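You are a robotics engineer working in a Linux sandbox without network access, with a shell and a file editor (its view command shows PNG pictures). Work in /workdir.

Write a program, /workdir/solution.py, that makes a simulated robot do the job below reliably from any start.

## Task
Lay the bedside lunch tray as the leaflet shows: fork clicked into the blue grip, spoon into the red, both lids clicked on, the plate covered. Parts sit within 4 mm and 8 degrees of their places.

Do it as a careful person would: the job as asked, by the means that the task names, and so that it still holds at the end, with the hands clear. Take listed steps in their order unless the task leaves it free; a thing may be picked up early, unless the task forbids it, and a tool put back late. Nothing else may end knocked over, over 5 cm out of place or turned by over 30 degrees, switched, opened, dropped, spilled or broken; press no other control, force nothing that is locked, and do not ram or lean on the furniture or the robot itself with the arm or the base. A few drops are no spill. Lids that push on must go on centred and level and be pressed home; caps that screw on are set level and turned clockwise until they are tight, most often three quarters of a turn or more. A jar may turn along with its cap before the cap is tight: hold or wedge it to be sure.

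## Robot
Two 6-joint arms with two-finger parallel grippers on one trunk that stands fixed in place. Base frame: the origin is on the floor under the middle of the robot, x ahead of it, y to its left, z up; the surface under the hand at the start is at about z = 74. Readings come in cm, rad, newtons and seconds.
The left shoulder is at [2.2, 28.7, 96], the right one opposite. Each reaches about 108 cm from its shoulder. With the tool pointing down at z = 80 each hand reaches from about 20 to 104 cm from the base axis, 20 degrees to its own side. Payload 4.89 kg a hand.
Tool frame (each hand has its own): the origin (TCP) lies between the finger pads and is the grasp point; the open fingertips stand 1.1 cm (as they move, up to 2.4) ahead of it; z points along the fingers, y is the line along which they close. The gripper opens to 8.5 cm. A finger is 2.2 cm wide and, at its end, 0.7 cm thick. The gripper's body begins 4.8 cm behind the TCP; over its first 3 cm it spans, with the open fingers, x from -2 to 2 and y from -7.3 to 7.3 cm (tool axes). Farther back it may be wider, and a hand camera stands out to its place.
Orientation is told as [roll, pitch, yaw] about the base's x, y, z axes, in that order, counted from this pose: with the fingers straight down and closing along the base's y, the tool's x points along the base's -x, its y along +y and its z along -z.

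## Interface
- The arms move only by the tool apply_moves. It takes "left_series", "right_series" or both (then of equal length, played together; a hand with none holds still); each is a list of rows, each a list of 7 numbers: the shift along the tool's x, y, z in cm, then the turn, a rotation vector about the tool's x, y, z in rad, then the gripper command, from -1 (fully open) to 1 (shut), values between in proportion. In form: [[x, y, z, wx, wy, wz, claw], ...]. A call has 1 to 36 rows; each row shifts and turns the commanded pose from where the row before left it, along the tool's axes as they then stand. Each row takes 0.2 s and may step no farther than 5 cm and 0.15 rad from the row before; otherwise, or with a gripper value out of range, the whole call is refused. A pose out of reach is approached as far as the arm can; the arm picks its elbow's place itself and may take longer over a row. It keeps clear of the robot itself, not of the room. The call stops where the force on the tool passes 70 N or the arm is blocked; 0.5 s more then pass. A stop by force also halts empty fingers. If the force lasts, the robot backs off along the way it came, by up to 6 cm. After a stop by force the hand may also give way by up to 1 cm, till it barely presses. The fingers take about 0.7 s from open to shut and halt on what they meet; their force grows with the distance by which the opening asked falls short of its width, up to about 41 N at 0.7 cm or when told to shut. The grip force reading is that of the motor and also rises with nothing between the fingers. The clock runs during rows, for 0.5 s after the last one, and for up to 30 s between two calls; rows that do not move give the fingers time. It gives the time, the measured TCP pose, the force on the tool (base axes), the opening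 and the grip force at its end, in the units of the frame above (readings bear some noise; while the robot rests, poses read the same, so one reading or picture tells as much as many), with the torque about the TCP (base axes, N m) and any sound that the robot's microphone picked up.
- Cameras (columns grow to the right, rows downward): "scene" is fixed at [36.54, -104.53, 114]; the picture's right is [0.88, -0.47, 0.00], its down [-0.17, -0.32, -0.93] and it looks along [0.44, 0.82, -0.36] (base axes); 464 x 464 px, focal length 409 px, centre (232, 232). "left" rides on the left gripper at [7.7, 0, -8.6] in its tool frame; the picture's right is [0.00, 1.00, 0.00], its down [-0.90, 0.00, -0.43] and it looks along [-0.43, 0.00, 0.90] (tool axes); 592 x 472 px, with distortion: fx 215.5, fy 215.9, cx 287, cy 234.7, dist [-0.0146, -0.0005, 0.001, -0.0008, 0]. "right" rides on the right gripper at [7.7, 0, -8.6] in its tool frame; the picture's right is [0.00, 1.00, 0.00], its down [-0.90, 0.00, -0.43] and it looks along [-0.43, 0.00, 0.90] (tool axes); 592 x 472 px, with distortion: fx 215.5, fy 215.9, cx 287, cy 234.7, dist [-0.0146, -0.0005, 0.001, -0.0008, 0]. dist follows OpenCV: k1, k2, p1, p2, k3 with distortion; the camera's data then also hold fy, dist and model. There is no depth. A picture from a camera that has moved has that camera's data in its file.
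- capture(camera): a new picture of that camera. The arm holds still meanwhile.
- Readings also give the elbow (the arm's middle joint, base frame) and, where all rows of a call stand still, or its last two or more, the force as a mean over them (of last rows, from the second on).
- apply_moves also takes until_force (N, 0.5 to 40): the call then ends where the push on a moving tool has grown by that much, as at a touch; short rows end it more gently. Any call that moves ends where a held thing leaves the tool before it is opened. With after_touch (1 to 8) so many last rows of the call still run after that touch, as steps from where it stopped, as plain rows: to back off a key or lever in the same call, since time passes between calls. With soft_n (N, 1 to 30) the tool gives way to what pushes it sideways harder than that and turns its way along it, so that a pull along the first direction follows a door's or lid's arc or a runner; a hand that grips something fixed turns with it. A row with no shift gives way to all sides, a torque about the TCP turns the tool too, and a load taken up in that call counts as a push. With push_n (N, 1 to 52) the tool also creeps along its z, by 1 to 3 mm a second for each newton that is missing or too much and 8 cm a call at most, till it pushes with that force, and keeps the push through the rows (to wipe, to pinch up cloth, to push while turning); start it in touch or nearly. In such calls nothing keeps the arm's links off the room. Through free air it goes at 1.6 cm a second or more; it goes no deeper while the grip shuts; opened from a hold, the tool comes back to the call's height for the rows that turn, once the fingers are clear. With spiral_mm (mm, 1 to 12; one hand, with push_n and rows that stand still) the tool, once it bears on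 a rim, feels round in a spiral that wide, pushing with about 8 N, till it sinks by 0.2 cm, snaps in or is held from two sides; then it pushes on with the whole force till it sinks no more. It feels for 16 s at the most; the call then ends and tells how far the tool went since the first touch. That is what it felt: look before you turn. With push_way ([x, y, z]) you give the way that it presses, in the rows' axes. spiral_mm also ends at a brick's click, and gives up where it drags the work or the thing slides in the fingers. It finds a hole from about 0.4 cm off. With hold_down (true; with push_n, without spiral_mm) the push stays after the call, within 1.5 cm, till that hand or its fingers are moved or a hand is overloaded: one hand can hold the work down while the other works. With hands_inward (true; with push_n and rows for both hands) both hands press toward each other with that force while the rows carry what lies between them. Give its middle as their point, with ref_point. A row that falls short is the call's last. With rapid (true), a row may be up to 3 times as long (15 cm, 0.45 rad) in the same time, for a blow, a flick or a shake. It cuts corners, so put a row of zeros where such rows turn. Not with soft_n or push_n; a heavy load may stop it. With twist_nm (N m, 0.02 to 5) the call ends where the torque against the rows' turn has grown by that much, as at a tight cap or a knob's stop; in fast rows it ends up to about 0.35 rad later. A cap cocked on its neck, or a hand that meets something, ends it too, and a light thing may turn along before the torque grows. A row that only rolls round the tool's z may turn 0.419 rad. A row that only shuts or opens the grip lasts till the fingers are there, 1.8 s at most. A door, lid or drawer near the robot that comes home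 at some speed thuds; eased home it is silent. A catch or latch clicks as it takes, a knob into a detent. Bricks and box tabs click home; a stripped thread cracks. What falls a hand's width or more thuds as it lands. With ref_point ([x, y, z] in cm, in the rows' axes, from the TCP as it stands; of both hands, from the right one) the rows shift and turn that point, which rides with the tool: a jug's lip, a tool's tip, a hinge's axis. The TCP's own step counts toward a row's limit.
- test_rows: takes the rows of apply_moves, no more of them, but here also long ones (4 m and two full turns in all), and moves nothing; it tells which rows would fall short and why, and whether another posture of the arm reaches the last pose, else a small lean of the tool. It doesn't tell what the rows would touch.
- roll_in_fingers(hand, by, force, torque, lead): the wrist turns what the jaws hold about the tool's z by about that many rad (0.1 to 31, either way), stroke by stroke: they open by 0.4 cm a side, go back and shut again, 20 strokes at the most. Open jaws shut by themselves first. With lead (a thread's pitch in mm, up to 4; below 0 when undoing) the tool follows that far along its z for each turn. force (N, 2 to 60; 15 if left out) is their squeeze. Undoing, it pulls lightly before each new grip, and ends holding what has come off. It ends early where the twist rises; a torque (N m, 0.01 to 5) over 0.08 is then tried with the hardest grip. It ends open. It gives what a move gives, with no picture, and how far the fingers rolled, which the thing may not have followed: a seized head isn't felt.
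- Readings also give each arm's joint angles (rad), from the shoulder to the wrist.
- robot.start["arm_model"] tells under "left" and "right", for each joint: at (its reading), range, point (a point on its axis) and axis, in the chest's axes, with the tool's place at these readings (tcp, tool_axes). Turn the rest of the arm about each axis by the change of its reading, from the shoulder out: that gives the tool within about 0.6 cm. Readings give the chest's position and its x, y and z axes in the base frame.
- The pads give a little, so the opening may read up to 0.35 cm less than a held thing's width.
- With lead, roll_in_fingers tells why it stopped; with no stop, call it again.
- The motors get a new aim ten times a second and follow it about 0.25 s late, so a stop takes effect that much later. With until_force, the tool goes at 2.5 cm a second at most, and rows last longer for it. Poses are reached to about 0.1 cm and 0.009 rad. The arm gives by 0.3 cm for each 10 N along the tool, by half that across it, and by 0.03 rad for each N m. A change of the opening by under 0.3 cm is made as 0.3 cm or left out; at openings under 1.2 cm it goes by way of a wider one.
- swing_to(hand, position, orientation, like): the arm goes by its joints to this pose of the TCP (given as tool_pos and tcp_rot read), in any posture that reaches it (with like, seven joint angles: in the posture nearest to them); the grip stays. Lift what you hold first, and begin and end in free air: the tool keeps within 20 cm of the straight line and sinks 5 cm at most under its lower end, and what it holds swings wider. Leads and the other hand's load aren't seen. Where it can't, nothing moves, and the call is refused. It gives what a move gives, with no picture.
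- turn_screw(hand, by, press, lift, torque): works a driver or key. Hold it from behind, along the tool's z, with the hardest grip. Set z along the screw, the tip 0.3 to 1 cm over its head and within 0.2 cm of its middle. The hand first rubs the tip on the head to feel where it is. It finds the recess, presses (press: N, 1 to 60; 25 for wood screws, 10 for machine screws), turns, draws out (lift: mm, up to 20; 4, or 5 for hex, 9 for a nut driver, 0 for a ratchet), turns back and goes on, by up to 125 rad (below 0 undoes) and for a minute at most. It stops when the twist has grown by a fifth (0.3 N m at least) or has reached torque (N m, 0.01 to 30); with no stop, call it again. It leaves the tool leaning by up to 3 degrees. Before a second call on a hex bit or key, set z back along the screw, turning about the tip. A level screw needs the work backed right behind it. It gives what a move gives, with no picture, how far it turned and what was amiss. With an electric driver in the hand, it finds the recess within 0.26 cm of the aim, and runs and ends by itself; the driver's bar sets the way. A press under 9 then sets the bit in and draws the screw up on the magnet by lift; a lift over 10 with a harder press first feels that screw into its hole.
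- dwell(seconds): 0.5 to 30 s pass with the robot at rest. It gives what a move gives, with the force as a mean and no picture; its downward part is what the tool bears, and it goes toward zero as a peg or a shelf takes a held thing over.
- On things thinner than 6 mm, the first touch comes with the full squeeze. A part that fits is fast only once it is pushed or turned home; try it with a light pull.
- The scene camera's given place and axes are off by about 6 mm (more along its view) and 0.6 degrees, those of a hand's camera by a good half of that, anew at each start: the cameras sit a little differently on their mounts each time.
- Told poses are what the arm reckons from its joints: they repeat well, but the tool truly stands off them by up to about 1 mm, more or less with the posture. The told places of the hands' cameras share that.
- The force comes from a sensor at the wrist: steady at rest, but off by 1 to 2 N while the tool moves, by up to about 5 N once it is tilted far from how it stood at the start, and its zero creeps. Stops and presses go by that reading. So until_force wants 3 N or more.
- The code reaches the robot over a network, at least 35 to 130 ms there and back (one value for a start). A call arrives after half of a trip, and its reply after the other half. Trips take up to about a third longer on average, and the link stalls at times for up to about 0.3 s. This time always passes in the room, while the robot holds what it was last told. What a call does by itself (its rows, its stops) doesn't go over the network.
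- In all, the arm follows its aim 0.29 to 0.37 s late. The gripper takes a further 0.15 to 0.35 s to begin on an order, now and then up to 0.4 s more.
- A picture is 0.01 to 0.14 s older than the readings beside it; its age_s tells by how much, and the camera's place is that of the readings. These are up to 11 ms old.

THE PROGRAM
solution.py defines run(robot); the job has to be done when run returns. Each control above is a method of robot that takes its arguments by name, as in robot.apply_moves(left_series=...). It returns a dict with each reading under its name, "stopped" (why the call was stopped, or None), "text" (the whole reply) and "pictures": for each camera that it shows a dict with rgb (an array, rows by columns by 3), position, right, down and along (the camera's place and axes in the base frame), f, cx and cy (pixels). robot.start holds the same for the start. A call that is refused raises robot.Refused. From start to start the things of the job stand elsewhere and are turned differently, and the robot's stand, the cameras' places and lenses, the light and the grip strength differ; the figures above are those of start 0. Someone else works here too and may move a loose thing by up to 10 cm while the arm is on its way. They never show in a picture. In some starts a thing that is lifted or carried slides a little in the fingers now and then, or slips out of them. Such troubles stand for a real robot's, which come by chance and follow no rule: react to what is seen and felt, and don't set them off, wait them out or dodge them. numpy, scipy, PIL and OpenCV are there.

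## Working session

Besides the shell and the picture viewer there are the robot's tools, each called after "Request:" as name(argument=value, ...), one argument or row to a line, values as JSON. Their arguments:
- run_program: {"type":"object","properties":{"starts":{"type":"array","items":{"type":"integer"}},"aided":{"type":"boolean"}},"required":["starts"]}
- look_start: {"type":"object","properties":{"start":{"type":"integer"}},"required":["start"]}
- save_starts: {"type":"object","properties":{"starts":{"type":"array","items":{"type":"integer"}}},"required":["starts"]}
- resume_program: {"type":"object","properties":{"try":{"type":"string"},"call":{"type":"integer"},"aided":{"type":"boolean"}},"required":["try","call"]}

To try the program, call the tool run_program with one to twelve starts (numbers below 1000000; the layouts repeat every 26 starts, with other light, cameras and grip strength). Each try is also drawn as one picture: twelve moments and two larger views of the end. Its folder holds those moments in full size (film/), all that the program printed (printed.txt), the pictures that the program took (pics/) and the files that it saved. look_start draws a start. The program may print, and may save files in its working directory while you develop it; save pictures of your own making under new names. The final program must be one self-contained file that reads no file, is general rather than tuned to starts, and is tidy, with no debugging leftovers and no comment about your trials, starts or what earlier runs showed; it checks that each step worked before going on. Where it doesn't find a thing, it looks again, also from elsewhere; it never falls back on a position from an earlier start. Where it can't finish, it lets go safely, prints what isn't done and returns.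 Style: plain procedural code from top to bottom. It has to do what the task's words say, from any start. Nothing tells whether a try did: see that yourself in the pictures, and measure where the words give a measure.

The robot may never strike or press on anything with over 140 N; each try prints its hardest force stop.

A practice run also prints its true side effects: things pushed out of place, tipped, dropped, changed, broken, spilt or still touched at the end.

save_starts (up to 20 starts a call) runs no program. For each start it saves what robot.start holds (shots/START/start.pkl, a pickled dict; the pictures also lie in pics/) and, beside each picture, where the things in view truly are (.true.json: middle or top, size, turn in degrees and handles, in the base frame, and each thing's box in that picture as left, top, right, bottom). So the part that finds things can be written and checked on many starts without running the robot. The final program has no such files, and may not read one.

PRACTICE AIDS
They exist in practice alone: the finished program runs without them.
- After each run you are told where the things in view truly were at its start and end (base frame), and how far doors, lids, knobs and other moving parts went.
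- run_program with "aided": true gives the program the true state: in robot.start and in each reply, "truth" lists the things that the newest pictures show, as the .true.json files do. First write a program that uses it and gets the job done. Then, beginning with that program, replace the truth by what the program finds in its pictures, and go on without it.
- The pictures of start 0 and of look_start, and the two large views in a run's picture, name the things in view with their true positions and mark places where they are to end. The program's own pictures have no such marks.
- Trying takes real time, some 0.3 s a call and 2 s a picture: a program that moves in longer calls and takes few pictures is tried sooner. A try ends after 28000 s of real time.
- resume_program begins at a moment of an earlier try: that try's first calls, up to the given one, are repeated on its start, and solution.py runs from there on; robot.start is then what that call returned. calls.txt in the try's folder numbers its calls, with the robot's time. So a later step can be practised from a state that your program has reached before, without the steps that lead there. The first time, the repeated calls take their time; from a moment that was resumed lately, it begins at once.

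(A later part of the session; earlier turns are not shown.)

```bash
cd /workdir; cat src/b_plan.py src/c_move.py
```

```text
# ---------------------------------------------------------------- planning

CELL, CORNER, CELLS = 0.2, np.array([20.0, -90.0]), np.array([620, 900])
MARGINS = np.array([0.0, 0.05, 0.2, 0.6, 1.0, 1.6, 2.4])
BALL = np.array([p for p in np.ndindex(3, 3, 3) if p != (1, 1, 1)]) - 1.0
BALL /= norm(BALL, axis=1, keepdims=True)


def tool(hand):
    """The measured pose of a hand's TCP."""
    reading = STATE["reading"]
    return pose(*reading[hand + "_tool_pos"], *np.degrees(reading[hand + "_tcp_rot"])[::-1]) @ DOWN


def opening(hand):
    return STATE["reading"][hand + "_grip_width"]


def arm(hand, tools):
    """Solve the arm for many tool poses: points along its links, spare reach and wrist roll."""
    side, base = SIDE[hand], STATE["shoulder"][hand]
    ahead = tools[:, :3, 2]
    wrist = tools[:, :3, 3] - 24.22 * ahead
    x, y = (wrist - base)[:, :2].T
    azimuth = np.arctan2(y, x) + side * np.arcsin(np.minimum(13.4 / np.hypot(x, y), 1))
    out = np.c_[np.cos(azimuth), np.sin(azimuth), 0 * azimuth]
    across = np.cross([0, 0, 1], out)
    axis = np.cross(ahead, across)
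    bend = norm(axis, axis=1)
    axis /= bend[:, None] + 1e-9
    knuckle = wrist - 10 * axis
    far, high = ((knuckle - base) * out).sum(1), knuckle[:, 2] - base[2]
    span = np.hypot(far, high)
    rise = np.arctan2(high, far) + np.arccos(np.clip((42.5 ** 2 + span ** 2 - 39.2 ** 2) / (85 * span), -1, 1))
    elbow = base + 42.5 * (np.cos(rise)[:, None] * out + np.sin(rise)[:, None] * [0, 0, 1])
    links = [wrist + k * ahead for k in (-3, 4, 9)] + [knuckle + k * axis for k in (-3, 5)]
    links += [knuckle + side * k * across for k in (6, 13)]
    links += [knuckle + side * 12.7 * across + k * (elbow - knuckle - side * 12.7 * across)
              for k in (0.15, 0.3, 0.45, 0.6, 0.8, 1.0)]
    roll = np.degrees(np.arctan2((axis * tools[:, :3, 1]).sum(1), -(axis * tools[:, :3, 0]).sum(1)))
    spare = np.min([81.7 - span, 12 * (bend - 0.35), 0.5 * (far - 21), 0.15 * (172 - np.abs(roll))], 0)
    return np.stack(links, 1), spare, roll


def arm_pieces(hand, frame):
    """A whole arm as convex pieces, with room for the robot's own collision check."""
    links = arm(hand, frame[None])[0][0]
    pieces = [place(frame, piece) for piece in hand_pieces(opening(hand))]
    return ([(piece[:, None] + 1.5 * BALL).reshape(-1, 3) for piece in pieces]
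            + [centre + 8.0 * BALL for centre in links])


def solids(skip):
    return [place(frame, piece) for name, frame in WORLD.items() if name not in skip for piece in SOLIDS[name]]


def terrain(pieces):
    """Height maps of the table with these pieces on it, widened by each of the margins."""
    heights = np.full(CELLS, TABLE, np.float32)
    for piece in sorted(pieces, key=lambda points: points[:, 2].max()):
        cells = np.round((piece[:, 1::-1] - CORNER[::-1]) / CELL).astype(np.int32)
        cv2.fillConvexPoly(heights, cv2.convexHull(cells), float(piece[:, 2].max()))
    sizes = 2 * np.round(MARGINS[1:] / CELL).astype(int) + 1
    return np.stack([cv2.dilate(heights, cv2.getStructuringElement(cv2.MORPH_ELLIPSE, (size, size)))
                     for size in sizes])


def relief(hand, skip=(), extra=()):
    """Height maps of all that stands in this hand's way."""
    return terrain(solids(skip) + arm_pieces(OTHER[hand], tool(OTHER[hand])) + list(extra))


def headroom(maps, points):
    """Least height of each set of points over each of the maps."""
    cells = np.clip(np.round((points[..., :2] - CORNER) / CELL).astype(int), 0, CELLS - 1)
    return (points[..., 2] - maps[:, cells[..., 0], cells[..., 1]]).min(-1)


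def arm_points(links):
    return (links[:, :, None] + 5.0 * BALL[BALL[:, 2] <= 0]).reshape(len(links), -1, 3)


def strain(hand, tools, width, maps):
    """Cost of standing at each tool pose; infinite if out of reach or touching anything."""
    links, spare, _ = arm(hand, tools)
    cost = np.full(len(tools), np.inf)
    ok = (spare > 0.6) & (tools[:, 2, 2] < -0.4)
    if ok.any():
        pieces = hand_pieces(width)
        fingers, body, limb = (
            MARGINS[(headroom(maps, points) > least).sum(0)] for points, least in (
                (place(tools[ok], np.concatenate(pieces[:2])), 0.05),
                (place(tools[ok], np.concatenate(pieces[2:])), 0.35), (arm_points(links[ok]), 1.5)))
        cost[ok] = np.where((fingers > 0) & (body > 0.5) & (limb > 1.5),
                            0.8 / (fingers + 0.1) + 1.5 / (body + 0.05) + 1.5 / spare[ok], np.inf)
    return cost


def backed_off(tools, share=1.0):
    """The pose from which the hand looks at its target and starts its approach."""
    return pose(z=4.0 * share) @ tools @ pose(z=-3.5 * share)


def approach_strain(hand, tools, width, maps):
    cost = strain(hand, tools, width, maps)
    for share in (0.4, 1.0):
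        ok = np.isfinite(cost)
        cost[ok] += 0.2 * strain(hand, backed_off(tools[ok], share), width, maps)
    return cost


def blend(start, end, shares, winding=0):
    """Poses between two poses. The turn about the vertical is taken apart, so loads stay level."""
    x, y, z, w = Rotation.from_matrix(end[:3, :3] @ start[:3, :3].T).as_quat()
    turn = (np.degrees(2 * np.arctan2(z, w)) + 180) % 360 - 180 + 360 * winding
    tip = Rotation.from_matrix((pose(yaw=-turn) @ end)[:3, :3] @ start[:3, :3].T).as_rotvec()
    frames = np.tile(np.eye(4), (len(shares), 1, 1))
    turns = Rotation.from_rotvec(np.outer(shares, [0, 0, np.radians(turn)]))
    frames[:, :3, :3] = (turns * Rotation.from_rotvec(np.outer(shares, tip))).as_matrix() @ start[:3, :3]
    frames[:, :3, 3] = start[:3, 3] + np.outer(shares, end[:3, 3] - start[:3, 3])
    return frames


def detours(hand, start, end, shares):
    """Sideways offsets from the straight line, for each share of the way; the straight line comes first."""
    across = np.cross((end - start)[:3, 3], [0, 0, 1]) + 1e-6
    home = (STATE["shoulder"][hand] - (start + end)[:3, 3] / 2) * [1, 1, 0]
    bows = [size * home / norm(home) for size in (0, 6, 14, 24)]
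    bows += [size * across / norm(across) * [1, 1, 0] for size in (4, -4, 9, -9, 15, -15, 22, -22)]
    return [np.outer(np.sin(np.pi * shape), bow) for shape in (shares, shares ** 2, 1 - (1 - shares) ** 2)
            for bow in bows]


def route(hand, start, end, width, maps, load=()):
    """Poses that lead from start to end clear of everything; None if there is no way.

    An empty hand goes high. A load is kept over the table, and goes round things rather than over them.
    """
    cloud = np.concatenate(hand_pieces(width) + list(load))
    shares = np.linspace(0, 1, 51)
    ends = np.array([start, end])
    least_spare = min(0.2, arm(hand, ends)[1].min() - 0.1)
    best_path, best_cost = None, np.inf
    for winding in (0, 1, -1):
        straight = blend(start, end, shares, winding)
        swing = np.arccos(np.clip((straight[1:, :3, :3] * straight[:-1, :3, :3]).sum((1, 2)) / 2 - 0.5, -1, 1))
        for detour in detours(hand, start, end, shares):
            frames = straight.copy()
            frames[:, :3, 3] += detour
            links, _, roll = arm(hand, frames)
            if np.abs(np.diff(roll)).max() > 90:
                continue
            steps = np.r_[0, norm(np.diff(frames[:, :2, 3], axis=0), axis=1) + 5 * swing]
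            gone = np.cumsum(steps)
            points = np.concatenate([place(frames, cloud), arm_points(links)], 1)
            needed = maximum_filter1d(frames[:, 2, 3] + 2.2 - headroom(maps[-2:-1], points)[0], 3)
            needed[[0, -1]] = np.maximum(needed[[0, -1]], ends[:, 2, 3])
            if not load:
                cruise = np.minimum(TABLE + 16, np.minimum(start[2, 3] + gone, end[2, 3] + gone[-1] - gone))
                needed = np.max([needed, cruise, frames[:, 2, 3]], 0)
            frames[:, 2, 3] = (needed - 0.8 * np.abs(gone - gone[:, None])).max(1)
            path = np.concatenate([start[None], frames, end[None]])
            cost = gone[-1] + np.abs(np.diff(path[:, 2, 3])).sum()
            if load:
                fall = place(frames, np.concatenate(load))[..., 2].min(1) - TABLE
                inside = np.r_[ends[:, :2, 3], WORLD["tray"][:2, 3] + [(-8, -45), (25, 45)]]
                astray = norm(frames[:, :2, 3] - np.clip(frames[:, :2, 3], inside.min(0), inside.max(0)), axis=1)
                cost += steps @ ((fall / 3) ** 2 + 4 * astray)
            if cost < best_cost and arm(hand, frames)[1].min() > least_spare:
                best_path, best_cost = path, cost
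                if not load and needed.max() < max(TABLE + 24, ends[:, 2, 3].max() + 1):
                    return best_path
    return best_path


def grasp_poses(spec, lean, out, along):
    """Tool poses, in the part's frame, that put the pads on the part; one for each spin."""
    slant = np.radians(min(abs(lean), 80))
    depth = min(spec["depth"], (spec["height"] - spec["floor"] - 1.1 * np.sin(slant)) / np.cos(slant))
    grasp = pose(0, out, spec["height"], pitch=lean) @ DOWN @ pose(z=depth - tip_ahead(spec["width"]))
    return [pose(*along, yaw=spin) @ grasp for spin in spec["spins"]]


def plan(name, start, goal):
    """Choose a hand and a grasp that suit both ends of a transfer.

    Gives (hand, grasp in the part's frame, how much shallower than usual it is, the goal
    turned to suit the grasp), or None.
    """
    spec = GRASPS[name]
    spins = np.array(spec["spins"])
    turns = spins - spins[:, None]
    options = [(lean, out, along) for lean in range(-spec["lean"], spec["lean"] + 1, 10)
               for out in {spec["out"], -spec["out"]} for along in [(0, 0, 0)] + ALONG.get(name, [])]
    grasps = np.array([grasp_poses(spec, *option) for option in options]).reshape(-1, 4, 4)
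    offside = np.repeat([norm(along) for _, _, along in options], len(spins))
    pads = np.repeat([np.add(along, (0, 0, spec["height"])) for _, _, along in options], len(spins), 0)
    fingers = np.concatenate(hand_pieces(spec["gap"])[:2] + hand_pieces(spec["width"])[:2])
    choices = []
    for hand in SIDE:
        maps = relief(hand, skip=[name])
        takes, puts = start @ grasps, goal @ grasps
        shy = np.maximum(0.08 - headroom(maps[:1], place(takes, fingers))[0], 0) / np.maximum(-takes[:, 2, 2], 0.1)
        takes[:, :3, 3] -= shy[:, None] * takes[:, :3, 2]
        bite = place(start, pads)[:, 2] - place(takes, fingers)[..., 2].min(1)
        here = approach_strain(hand, takes, spec["gap"], maps) + 4 * (1 + takes[:, 2, 2]) + 2 * np.maximum(takes[:, 2, 0], 0)
        here += np.where((shy == 0) | (bite > (-0.2 if name in FLAT else 0.2)), 4 * shy + offside, np.inf)
        there = approach_strain(hand, puts, spec["width"] + 0.8, maps) + 4 * (1 + puts[:, 2, 2]) + 4 * np.abs(puts[:, 2, 1])
        jaw_axes = [tools[:, :3, 1].reshape(-1, len(spins), 3) for tools in (takes, puts)]
        swing = np.arccos(np.clip(jaw_axes[0] @ jaw_axes[1].transpose(0, 2, 1), -1, 1))
        costs = here.reshape(-1, len(spins), 1) + there.reshape(-1, 1, len(spins)) + 0.15 * swing
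        costs = np.where(turns % spec["period"] == 0, costs, np.inf).reshape(-1, len(spins))
        for k in np.argsort(costs.min(1))[:8]:
            turn = pose(yaw=turns[k % len(spins), costs[k].argmin()])
            choices.append((costs[k].min(), hand, inv(start) @ takes[k], shy[k], goal @ turn, maps))
    for cost, hand, grasp, shy, end, maps in sorted(choices, key=lambda choice: choice[0]):
        load = [place(inv(grasp), piece) for piece in SOLIDS[name]]
        if cost < np.inf and route(hand, start @ grasp, end @ grasp, spec["width"], maps, load) is not None:
            return hand, grasp, shy, end
    return None

# ------------------------------------------------------------------ motion

def send(hand, rows, **options):
    """Play rows of (shift, turn) on one hand, keep the reading and see that nothing was lost."""
    series = [[float(value) for value in row] + [STATE["claw"][hand]] for row in rows]
    try:
        reading = STATE["reading"] = STATE["robot"].apply_moves(**{hand + "_series": series}, **options)
    except STATE["robot"].Refused as refusal:
        raise RuntimeError("a move was refused: %s" % refusal)
    STATE["clicks"] += "snap" in str(reading.get("heard"))
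    for holder, (name, in_tool) in list(HELD.items()):
        WORLD[name] = tool(holder) @ in_tool
        if opening(holder) < 0.4 * GRASPS[name]["width"] or reading[holder + "_grip_force"] < 2:
            del HELD[holder]
            raise RuntimeError("the %s fell from the fingers" % name)
    return reading["stopped"]


def follow(hand, path, step=3.5, **options):
    """Move through the poses of a path, in rows of at most step cm; give the reason of a stop."""
    legs = np.array([untwist(inv(a) @ b) for a, b in zip(path, path[1:])])
    marks = np.r_[0, np.cumsum(np.maximum(norm(legs[:, :3], axis=1) / step,
                                          norm(legs[:, 3:], axis=1) / 0.12) + 1e-6)]
    frames = []
    for mark in np.linspace(0, marks[-1], int(marks[-1]) + 2):
        leg = min(np.searchsorted(marks, mark, "right"), len(legs)) - 1
        frames.append(path[leg] @ twist(legs[leg] * (mark - marks[leg]) / (marks[leg + 1] - marks[leg])))
    rows = [untwist(inv(a) @ b) for a, b in zip(frames, frames[1:])]
    if not options:
        rows.append(np.zeros(6))
    for first in range(0, len(rows), 36):
        stopped = send(hand, rows[first:first + 36], **options)
        if stopped:
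            return stopped
    return None


def move(hand, end, step=2.0, **options):
    """Go straight to a pose. Leaving a thing that was only pressed may read as its loss; that is no stop."""
    stopped = follow(hand, [tool(hand), end], step, **options)
    if stopped and "left the tool" in stopped:
        stopped = follow(hand, [tool(hand), end], step, **options)
    return stopped


def settle(hand, end):
    """Move to a pose through free air and work off what the arm falls short of it."""
    for _ in range(3):
        error = untwist(inv(tool(hand)) @ end)
        if norm(error[:3]) < 0.06 and norm(error[3:]) < 0.008:
            return
        if move(hand, end):
            raise RuntimeError("the %s hand was stopped" % hand)
    if distance(tool(hand), end) > 0.5:
        raise RuntimeError("the %s hand does not get to its place" % hand)


def travel(hand, end):
    """Go to a pose past whatever stands between."""
    name, in_tool = HELD.get(hand, (None, None))
    load = [place(in_tool, piece) for piece in SOLIDS.get(name, ())]
    for _ in range(2):
        path = route(hand, tool(hand), end, opening(hand), relief(hand, skip=[name]), load)
        if path is None:
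            raise RuntimeError("no free way for the %s hand" % hand)
        stopped = follow(hand, path, 2.0 if name else 4.0)
        if not stopped and distance(tool(hand), end) < 3:
            return
        if "left the tool" not in str(stopped):
            break
    raise RuntimeError("the %s hand was stopped on its way" % hand)


def jaws(hand, width):
    """Ask for an opening and wait till the fingers stand."""
    claw = float(np.clip(1 - width / 4.25, -1, 1))
    if claw != STATE["claw"][hand]:
        STATE["claw"][hand] = claw
        send(hand, np.zeros((2, 6)))


def park(hand):
    """Take a hand to its own side, high and out of the other's way."""
    end = pose(46, 50 * SIDE[hand], 103) @ DOWN
    if distance(tool(hand), end) > 2:
        travel(hand, end)


def begin(robot):
    for table in (STATE, WORLD, HELD, LAID):
        table.clear()
    start = robot.start
    STATE.update(robot=robot, reading=start, clicks=0, claw={}, shoulder={}, mount={})
    for hand in SIDE:
        STATE["claw"][hand] = -1.0
        STATE["mount"][hand] = np.eye(4)
        STATE["shoulder"][hand] = np.add(start["chest position"], start["arm_model"][hand]["point"][0])


CAMERA = np.array([[0, -0.9027, -0.4303, 7.685], [1, 0, 0, 0], [0, -0.4303, 0.9027, -8.566], [0, 0, 0, 1]])


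def viewpoint(target, away, yaw, lean):
    """Tool pose whose camera has the target in the free part of its picture, that far away."""
    sight = CAMERA[:3, 3] + away * np.array([-0.14, 0, 0.99])
    return pose(*target, yaw, lean) @ DOWN @ pose(*-sight)
```

```bash
cd /workdir; cat src/d_see.py
```

```text
# ------------------------------------------------------------------ vision

def chain(*corners):
    return np.array(corners, float)


def mirrored(z, *half):
    """A closed flat outline from its right half."""
    points = np.array([(x, y, z) for x, y in half], float)
    return np.r_[points, points[::-1] * [-1, 1, 1], points[:1]]


def around(radius, z, x=0.0, y=0.0):
    return ring(radius, z, x, y)[:48:8]


# Edges that show from any side above, besides a thing's silhouette.
LINES = {
    "tray": [chain((20 * s, -11.5, 1.75), (20 * s, 11.5, 1.75)) for s in (1, -1)]
    + [chain((a, y, 1.75), (b, y, 1.75)) for a, b, y in ((-17.5, 17.5, 14), (-17.5, -3, -14), (12, 17.5, -14))],
    "leaflet": [place(LEAN, line) for line in (
        chain((-21, 0, 29.7), (-21, 0, 0), (21, 0, 0), (21, 0, 29.7), (-21, 0, 29.7)),
        chain((7, 0, 2), (16.7, 0, 2), (16.7, 0, 8.7), (7, 0, 8.7), (7, 0, 2)))],
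    "rest": [chain((4.2, 2.5, 0.6), (4.2, -5.2, 0.6)), chain((-4.2, 2.5, 0.6), (-4.2, -5.2, 0.6)),
             chain((-4.2, -5.3, 1.4), (4.2, -5.3, 1.4))]
    + [chain((x, -6.1, 1.6), (x, 1.7, 1.6)) for x in (-3.02, -1.98, 1.98, 3.02)],
    "blue grip": [ring(1.27, 10), ring(0.62, 10)],
    "red grip": [ring(1.27, 10), ring(0.62, 10)],
    "fork": [mirrored(0.2, (0.3, -6.6), (0.52, -6.0), (0.52, 1.5), (1.27, 2.9), (1.27, 4.0))]
    + [chain((x + s, 4.2, 0.3), (x + s, 7.2, 0.6)) for x in (-1.08, -0.36, 0.36, 1.08) for s in (-0.12, 0.12)],
    "spoon": [mirrored(0.2, (0.52, 1.3), (0.52, -6.0), (0.3, -6.6))[:-1], ring(1.68, 0.3) * [1, 1.55, 1] + [0, 4.0, 0]],
    "pot": [ring(2.6, 4.42)],
    "cup": [ring(2.0, 3.02), ring(1.68, 3.02)],
    "card": [chain((-3, y, 5), (3, y, 5)) for y in (-0.2, 0.2)] + [chain((x, 0, 1.3), (x, 0, 5)) for x in (-3, 3)],
    "plate": [ring(8.28, 3.17), ring(7.82, 3.2)] + [ring(2.33, 1.3, x, y) for x, y in MOUNDS],
    "cover": [ring(8.8, 0.7)],
    "bowl": [ring(4.2, 4.7), ring(3.77, 4.7)],
    "bowl lid": [ring(4.55, 0.7)],
    "holder": [ring(2.9, 5.0), ring(2.53, 5.0)]
    + [chain((3.1 * s, y, 4.5), (5.6 * s, y, 4.5)) for s in (1, -1) for y in (-0.4, 0.4)],
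    "beaker": [ring(2.45, 9.17), ring(2.08, 9.17)],
    "spout lid": [ring(2.8, 0.9), ring(0.52, 3.35, y=-2.0) * [1, 0.76, 1], ring(1.0, 1.3, y=-2.0) * [1, 0.76, 1]],
}
# Which of those lines are true edges; the others only stand in for the silhouette in a first search.
RIMS = {"card": slice(2), "cover": slice(0), "bowl lid": slice(0), "plate": slice(2), "spout lid": slice(1, 2)}
RIDGES = [ring(radius, 1.2, x, y) for x, y, radius in RINGS.values()]
# Edges that run on past the ends of cutlery belong to something else, and count against it.
BEYOND = [chain((x, a, 0.2), (x, b, 0.2)) for x in (-0.52, 0.52) for a, b in ((-12, -7.5), (8, 12.5))]

# Hue and its leeway in degrees, least and most saturation.
COLOURS = {"red": (-6, 14, 0.55, 1), "maroon": (-10, 20, 0.17, 0.6), "orange": (30, 9, 0.42, 1),
           "yellow": (52, 10, 0.4, 1), "green": (76, 20, 0.22, 1), "blue": (223, 10, 0.42, 1),
           "tan": (32, 7, 0.2, 0.42), "brown": (26, 6, 0.35, 0.65), "pale": (0, 180, 0, 0.29)}
SPINE = chain(*((0, 0, z) for z in (1, 3, 5, 7, 9)))

# Points of each thing that show a known colour.
SPOTS = {
    "tray": {"tan": block((-17, 17), (-11, 11), (FLOOR, FLOOR))[::71]},
    "leaflet": {"pale": place(LEAN, block((-20, 20), (0, 0), (1, 28))[::211]),
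                "maroon": place(LEAN, chain((-7.3, 0, 6), (9.3, 0, 4.4), (15.5, 0, 3.5), (-18, 0, 14.4), (-0.4, 0, 14.2)))},
    "rest": {"brown": chain(*((0, y, 0.6) for y in (-4.7, -2, 1, 3))),
             "pale": chain(*((x, y, 1.6) for x in (-2.5, 2.5) for y in (-4, -1, 3, 4.5)))},
    "blue grip": {"blue": SPINE},
    "red grip": {"red": SPINE},
    "fork": {"pale": chain(*((0, y, 0.2) for y in (-5, -3, -1, 1, 3)))},
    "spoon": {"pale": chain(*((0, y, 0.2) for y in (-5, -3, -1, 1, 3)))},
    "pot": {"orange": np.r_[around(1.6, 3.2), around(1.6, 0.8)]},
    "cup": {"pale": around(1.2, 2.0)},
    "card": {"yellow": chain(*((x, 0, z) for x in (-2.3, 0, 2.3) for z in (2, 4.5)))},
    "plate": {"red": around(7.2, 2.0), "green": around(1, 2, *MOUNDS[0]), "orange": around(1, 2, *MOUNDS[1])},
    "cover": {"maroon": np.r_[around(7.5, 1.8), around(3.5, 2.5)]},
    "bowl": {"green": around(1.4, 3.3), "pale": around(4.0, 4.7)},
    "bowl lid": {"maroon": around(3.4, 1.0)},
    "holder": {"blue": np.r_[around(2.0, 3.5), [(x, 0, 4.4) for x in (-5.3, -4, 4, 5.3)]]},
    "beaker": {"pale": SPINE},
    "spout lid": {"blue": around(2.0, 1.0)},
}


def photograph(hand):
    """Take a picture with a hand's camera and prepare it for matching."""
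    picture = STATE["robot"].capture(camera=hand)["pictures"][hand]
    told = pose(*picture["position"])
    told[:3, :3] = np.c_[picture["right"], picture["down"], picture["along"]]
    rgb = picture["rgb"].astype(np.float32)
    red, green, blue = cv2.split(rgb)
    tone = cv2.merge([(red + green + blue) / 3, red - blue, 1.2 * green - 0.6 * (red + blue)])
    smooth = cv2.GaussianBlur(tone, (0, 0), 0.8)
    dx, dy = (cv2.Sobel(smooth, -1, a, 1 - a, scale=0.125) / (smooth[..., :1] + 40) for a in (1, 0))
    power = (dx * dx + dy * dy).sum(2)
    noise = float(np.sqrt(np.median(power)))
    grain = np.dstack([(dx * dx - dy * dy).sum(2), 2 * (dx * dy).sum(2)]) / (power + (2 * noise + 0.01) ** 2)[..., None]
    nominal = tool(hand) @ CAMERA
    hands = [place(tool(side), piece) for side in SIDE for piece in hand_pieces(opening(side))[:5 if side == hand else 7]]
    return {"hand": hand, "hands": hands,
            "camera": nominal @ twist(untwist(inv(nominal) @ told) / 2),
            "focal": np.array([picture["f"], picture["fy"]]), "middle": np.array([picture["cx"], picture["cy"]]) - 0.5,
            "lens": picture["dist"], "tone": tone, "grain": grain, "noise": noise,
            "hsv": cv2.cvtColor(cv2.GaussianBlur(rgb, (0, 0), 1) / 255, cv2.COLOR_RGB2HSV)}


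def camera_of(view):
    return view["camera"] @ STATE["mount"][view["hand"]]


def project(view, points, camera=None):
    """Pixels of base-frame points; points behind or far beside the camera fall outside the picture."""
    camera = camera_of(view) if camera is None else camera
    local = (points - camera[:3, 3]) @ camera[:3, :3]
    depth = np.maximum(local[..., 2], 0.05)
    x, y = local[..., 0] / depth, local[..., 1] / depth
    k1, k2, p1, p2, k3 = view["lens"]
    square = np.minimum(x * x + y * y, 5)
    gain = 1 + square * (k1 + square * (k2 + square * k3)) + 2 * np.clip(p1 * y + p2 * x, -0.1, 0.1)
    return np.stack([x * gain + p2 * square, y * gain + p1 * square], -1) * view["focal"] + view["middle"]


def lookup(image, pixels):
    """Values of an image at pixels; its border stands for all that lies outside."""
    columns = np.clip(pixels[..., 0] + 0.5, 0, image.shape[1] - 1).astype(int)
    return image[np.clip(pixels[..., 1] + 0.5, 0, image.shape[0] - 1).astype(int), columns]


def screen(view, name):
    """For each pixel, the height below which a point of this thing may be hidden there."""
    pieces = [(piece, np.inf) for piece in view["hands"]]
    if name not in [part for part, _ in HELD.values()]:
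        slack = {"tray": 0.3, "fork": -1.0, "spoon": -1.0}
        pieces += [(piece, piece[:, 2].max() - slack.get(other, 0.8)) for other, frame in WORLD.items()
                   if other != name for piece in (place(frame, piece) for piece in SOLIDS[other])]
    camera = camera_of(view)
    image = np.zeros(view["tone"].shape[:2], np.float32)
    for piece, top in sorted(pieces, key=lambda pair: pair[1]):
        piece = piece[(piece - camera[:3, 3]) @ camera[:3, 2] > 0.5]
        if len(piece):
            hull = cv2.convexHull(np.round(project(view, piece)).astype(np.int32))
            cv2.fillConvexPoly(image, hull, float(min(top, 1e3)))
    image[[0, -1]] = image[:, [0, -1]] = image[380:] = 1e3
    return cv2.dilate(image, np.ones((5, 5)))


def sample(lines, spacing):
    """Evenly spaced points on polylines, and a second point just ahead of each."""
    pairs = []
    for line in lines:
        marks = np.r_[0, np.cumsum(norm(np.diff(line, axis=0), axis=1))]
        count = max(2, int(marks[-1] / spacing))
        at = (np.arange(count) + 0.5) * marks[-1] / count + np.array([[0], [0.01]])
        pairs.append(np.stack([np.interp(at, marks, line[:, axis]) for axis in range(3)], -1))
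    return np.concatenate(pairs, 1)


def spacing_for(name, count):
    return sum(norm(np.diff(line, axis=0), axis=1).sum() for line in LINES[name]) / count


def outline(name, frame, view):
    """The edges of a thing as this view should show them, as polylines in its own frame."""
    if name in ("tray", "leaflet", "rest", "fork", "spoon"):
        return LINES[name]
    eye = (inv(frame) @ camera_of(view))[2, 3]
    lines = [line for line in LINES[name][RIMS.get(name, slice(None))] if eye > line[0, 2] + 1]
    for piece in SOLIDS[name][:1 if name == "holder" else None]:
        hull = cv2.convexHull(project(view, place(frame, piece)).astype(np.float32), returnPoints=False)[:, 0]
        lines = lines + [piece[np.r_[hull, hull[0]]]]
    return lines


def tint(view, colour):
    """How much each pixel looks like a colour, from 0 to 1; glare may be any colour."""
    if colour not in view:
        hue, leeway, least, most = COLOURS[colour]
        off = np.abs((view["hsv"][..., 0] - hue + 180) % 360 - 180) - leeway
        _, saturation, value = cv2.split(view["hsv"])
        alike = 1 - np.maximum(off / 8, np.maximum(least - saturation, saturation - most) / 0.15)
        view[colour] = np.clip(alike, 0.55 * ((value > 0.9) & (saturation < 0.25)), 1)
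    return view[colour]


def colour_score(name, views, screens, frames):
    """Share of a thing's spots that show their colour, for each of many poses."""
    shares = []
    for colour, spots in SPOTS[name].items():
        points = place(frames, spots)
        total, seen = 0.0, 0.0
        for view, hidden in zip(views, screens):
            pixels = project(view, points)
            free = lookup(hidden, pixels) < points[..., 2]
            total, seen = total + (lookup(tint(view, colour), pixels) * free).sum(1), seen + free.sum(1)
        shares.append((total + 0.3) / (seen + 1))
    return np.mean(shares, 0)


def likeness(name, views, screens, frames, slack, rough=False):
    """Score many like poses by the colours and by the grain along the edges, to within slack cm."""
    colour = colour_score(name, views, screens, frames)
    keep = colour > max(0.33, 0.6 * colour.max())
    likely = frames[colour.argmax()]
    against = sample(BEYOND, 1.5) if name in CUTLERY and rough else np.zeros((2, 0, 3))
    total, seen = 0.0, 0.0
    for view, hidden in zip(views, screens):
        lines = LINES[name] if rough else outline(name, likely, view)
        model = sample(lines + (RIDGES if name == "tray" else []), spacing_for(name, 32))
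        weights = np.r_[np.ones(model.shape[1]), np.full(against.shape[1], -1.6)]
        points = place(frames[keep, None], np.concatenate([model, against], 1))
        pixels = project(view, points)
        dx, dy = np.moveaxis(pixels[:, 1] - pixels[:, 0], -1, 0)
        blur = np.clip(round(220 * slack / (camera_of(view)[2, 3] - likely[2, 3] + 3)) / 2, 0.5, 5)
        if view.get("blurred", (0,))[0] != blur:
            view["blurred"] = blur, cv2.GaussianBlur(view["grain"], (0, 0), blur)
        edge = lookup(view["blurred"][1], pixels[:, 0])
        edge = ((dy * dy - dx * dx) * edge[..., 0] - 2 * dx * dy * edge[..., 1]) / (dx * dx + dy * dy + 1e-12)
        free = lookup(hidden, pixels[:, 0]) < points[:, 0, :, 2]
        total, seen = total + (np.where(weights > 0, edge, np.maximum(edge, 0)) * free) @ weights, seen + free[:, weights > 0].sum(1)
    colour[keep] *= total / (seen + 12)
    return colour * keep


def scan(name, views, screens, frames, radius, step, count):
    """Shift each of the poses over a grid; give so many separate fits, best first."""
    line = np.arange(-int(radius / step), int(radius / step) + 1) * step
    shifts = twist(np.stack(np.meshgrid(line, line, 0, 0, 0, 0), -1).reshape(-1, 6))
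    scores = np.array([likeness(name, views, screens, shifts @ frame, step, frame[2, 2] > 0.9) for frame in frames])
    for frame, score in zip(frames, scores):
        for other in WORLD.keys() - {name, "tray", "rest", "stand"}:
            score[norm((shifts[:, :3, 3] + frame[:3, 3] - WORLD[other][:3, 3]) * [1, 1, 4], axis=1) < 1.5] = 0
    axes = np.array(frames)[:, :3, 1 if name in CUTLERY else 2]
    fits = []
    while len(fits) < count and scores.max() > 0:
        which, where = np.unravel_index(scores.argmax(), scores.shape)
        fits.append(shifts[where] @ frames[which])
        scores[np.ix_(axes @ axes[which] > 0.85, norm(shifts[:, :2, 3] - shifts[where, :2, 3], axis=1) < 1.5)] = 0
    return fits


def centred(name, frame):
    """Axes through a thing's middle along which its pose is varied: its own for cutlery, else the base's."""
    return frame @ pose(*middle(name)) if name in CUTLERY else pose(*middle(name, frame))


def hunt(name, views, screens, frame, spread, pivot=None):
    """Try many poses round this one, ever nearer to the best so far."""
    trials = np.random.default_rng(0).normal(size=(100 * np.count_nonzero(spread), 6)) * spread
    trials[0] = 0
    for share in (1, 0.7, 0.5, 0.35, 0.2):
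        about = centred(name, frame) if pivot is None else pivot
        frames = about @ twist(share * trials) @ inv(about) @ frame
        frame = frames[likeness(name, views, screens, frames, 0.5 * share).argmax()]
    return frame


def match(view, hidden, frame, model, window, ridge):
    """Find the picture's edge (or bright ridge) nearest to each model point, across its line.

    Gives the visible points, the pixels found, the normals there, weights and offsets in pixels.
    """
    points = place(frame, model)
    pixels, ahead = project(view, points)
    free = lookup(hidden, pixels) < points[0, :, 2]
    points, pixels, along = points[0, free], pixels[free], (ahead - pixels)[free]
    along /= norm(along, axis=1, keepdims=True) + 1e-12
    across = along[:, ::-1] * [1, -1]
    camera = camera_of(view)
    scale = view["focal"][0] / ((points - camera[:3, 3]) @ camera[:3, 2])
    stretch = np.maximum(scale / 10, 1) if ridge else np.ones(len(points))
    steps = np.arange(-24, 25) * 0.5
    offsets = steps * stretch[:, None]
    grid = (pixels[:, None, None] + offsets[..., None, None] * across[:, None, None]
            + np.arange(-2, 3)[:, None] * along[:, None, None]).astype(np.float32)
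    if len(points) == 0:
        return model[0, free], pixels, across, scale, scale
    profile = cv2.remap(view["tone"], grid.reshape(len(points), -1, 2), None, cv2.INTER_LINEAR)
    profile = profile.reshape(len(points), len(steps), 5, 3).mean(2)
    if ridge:
        strength = -12 * gaussian_filter1d(np.log(profile[..., 0] + 10), 2.6, order=2, mode="nearest")
    else:
        strength = 2 * norm(gaussian_filter1d(profile, 1.5, 1, order=1, mode="nearest"), axis=2)
        strength /= profile[:, 16:33, :1].mean(1) + 40
    left, middle, right = strength[:, :-2], strength[:, 1:-1], strength[:, 2:]
    peaks = (middle > left) & (middle >= right) & (lookup(hidden, grid[:, 1:-1, 2]) < points[:, 2:])
    spots = offsets[:, 1:-1] + 0.25 * stretch[:, None] * (left - right) / np.minimum(left - 2 * middle + right, -1e-9)
    weights = peaks * np.maximum(middle, 0) ** 2 / (middle ** 2 + (1.5 * view["noise"] + 0.012) ** 2)
    reach = np.maximum(window * scale, 1.0)[:, None]
    best = np.arange(len(points)), np.argmax(weights * np.abs(middle) ** 0.3 * np.exp(-0.5 * (spots / reach) ** 2), 1)
    weights = weights[best] * (np.abs(spots[best]) < 3 * reach[:, 0])
    found = np.where(weights > 0, spots[best], 0)
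    return model[0, free], pixels + found[:, None] * across, across, weights, found


def polish(name, views, screens, frame, spread, pivot=None, mount_spread=(0,) * 6, windows=(0.35, 0.2, 0.1, 0.05)):
    """Fit a pose to the edges; give it with the share of its visible edges that were found.

    spread says how far it may be off (shift, turn) along the pivot's axes; mount_spread
    says the same of the cameras, whose mounts are then fitted too.
    """
    pivot = centred(name, frame) if pivot is None else pivot
    spread = np.r_[spread, mount_spread, mount_spread].astype(float)
    free = np.flatnonzero(spread)
    mounts, change = dict(STATE["mount"]), np.zeros(18)

    def changed(values):
        return (pivot @ twist(values[:6]) @ inv(pivot) @ frame,
                {hand: mounts[hand] @ twist(values[6 + 6 * k:12 + 6 * k]) for k, hand in enumerate(SIDE)})

    def misfit(values):
        trial, trial_mounts = changed(values)
        return np.concatenate([
            ((project(view, place(trial, points), view["camera"] @ trial_mounts[view["hand"]]) - found) * across).sum(1)
            for view, (points, found, across, _, _) in matches])

    for window in windows:
        current, STATE["mount"] = changed(change)
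        matches = []
        for view, hidden in zip(views, screens):
            model = sample(outline(name, current, view), spacing_for(name, 90 if name == "tray" else 50))
            matches.append((view, match(view, hidden, current, model, window, False)))
            if name == "tray":
                matches.append((view, match(view, hidden, current, sample(RIDGES, 0.6), window, True)))
        weights = np.concatenate([found[3] for _, found in matches])
        for _ in range(3):
            errors = misfit(change)
            slopes = np.stack([misfit(change + 1e-4 * np.eye(18)[k]) - errors for k in free], 1) / 1e-4
            trust = weights / (1 + (errors / (0.5 + 6 * window)) ** 2)
            change[free] -= np.linalg.solve((slopes.T * trust) @ slopes + np.diag(spread[free] ** -2),
                                            (slopes.T * trust) @ errors + change[free] / spread[free] ** 2)
    current, STATE["mount"] = changed(change)
    return current, (weights * np.exp(-0.5 * misfit(change) ** 2)).sum() / (len(weights) + 10)


TURNS = {"tray": range(0, 360, 4), "leaflet": range(-110, -69, 4), "fork": range(0, 360, 6), "spoon": range(0, 360, 6),
         "rest": range(0, 360, 10), "card": range(-180, 0, 10), "plate": range(0, 360, 20), "holder": range(0, 180, 10),
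         "spout lid": range(0, 360, 15)}


def resting(name, frame):
    """How far the pose of a thing may be off, if it rests at the height and tilt that it is known to have."""
    return 0.5, 0.5, 0, 0, 0, 0.12 if name in TURNS or frame[2, 2] < 0.9 else 0


def fit(name, views, frame, spread, **options):
    """Fit a pose to pictures; give it with a grade from 0 to 1."""
    screens = [screen(view, name) for view in views]
    frame, edges = polish(name, views, screens, frame, spread, **options)
    return frame, edges * (0.7 + 0.3 * colour_score(name, views, screens, frame[None])[0])


def plausibility(name, frame, maps):
    """Less than 1 for a pose in which a thing would float in the air or stick in something else."""
    points = place(frame, np.concatenate(SOLIDS[name]))
    buried = (headroom(maps[:1], points[:, None]) < -0.6).mean()
    return (1 - 0.6 * min(buried, 0.5)) * (0.7 if headroom(maps[2:3], points[None]) > 0.5 else 1)


def find(name, views, frames, radius, step, spread=None, count=5):
    """Search round the given poses; give the best pose and a grade from 0 to 1."""
    screens = [screen(view, name) for view in views]
    results = []
    for rough in scan(name, views, screens, frames, radius, step, count):
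        freedom = spread or resting(name, rough)
        results.append(fit(name, views, hunt(name, views, screens, rough, freedom), freedom))
    maps = terrain(solids([name]))
    return max(results, key=lambda result: result[1] * plausibility(name, result[0], maps), default=(frames[0], 0.0))


def best(results):
    return max(results, key=lambda result: result[1])
```

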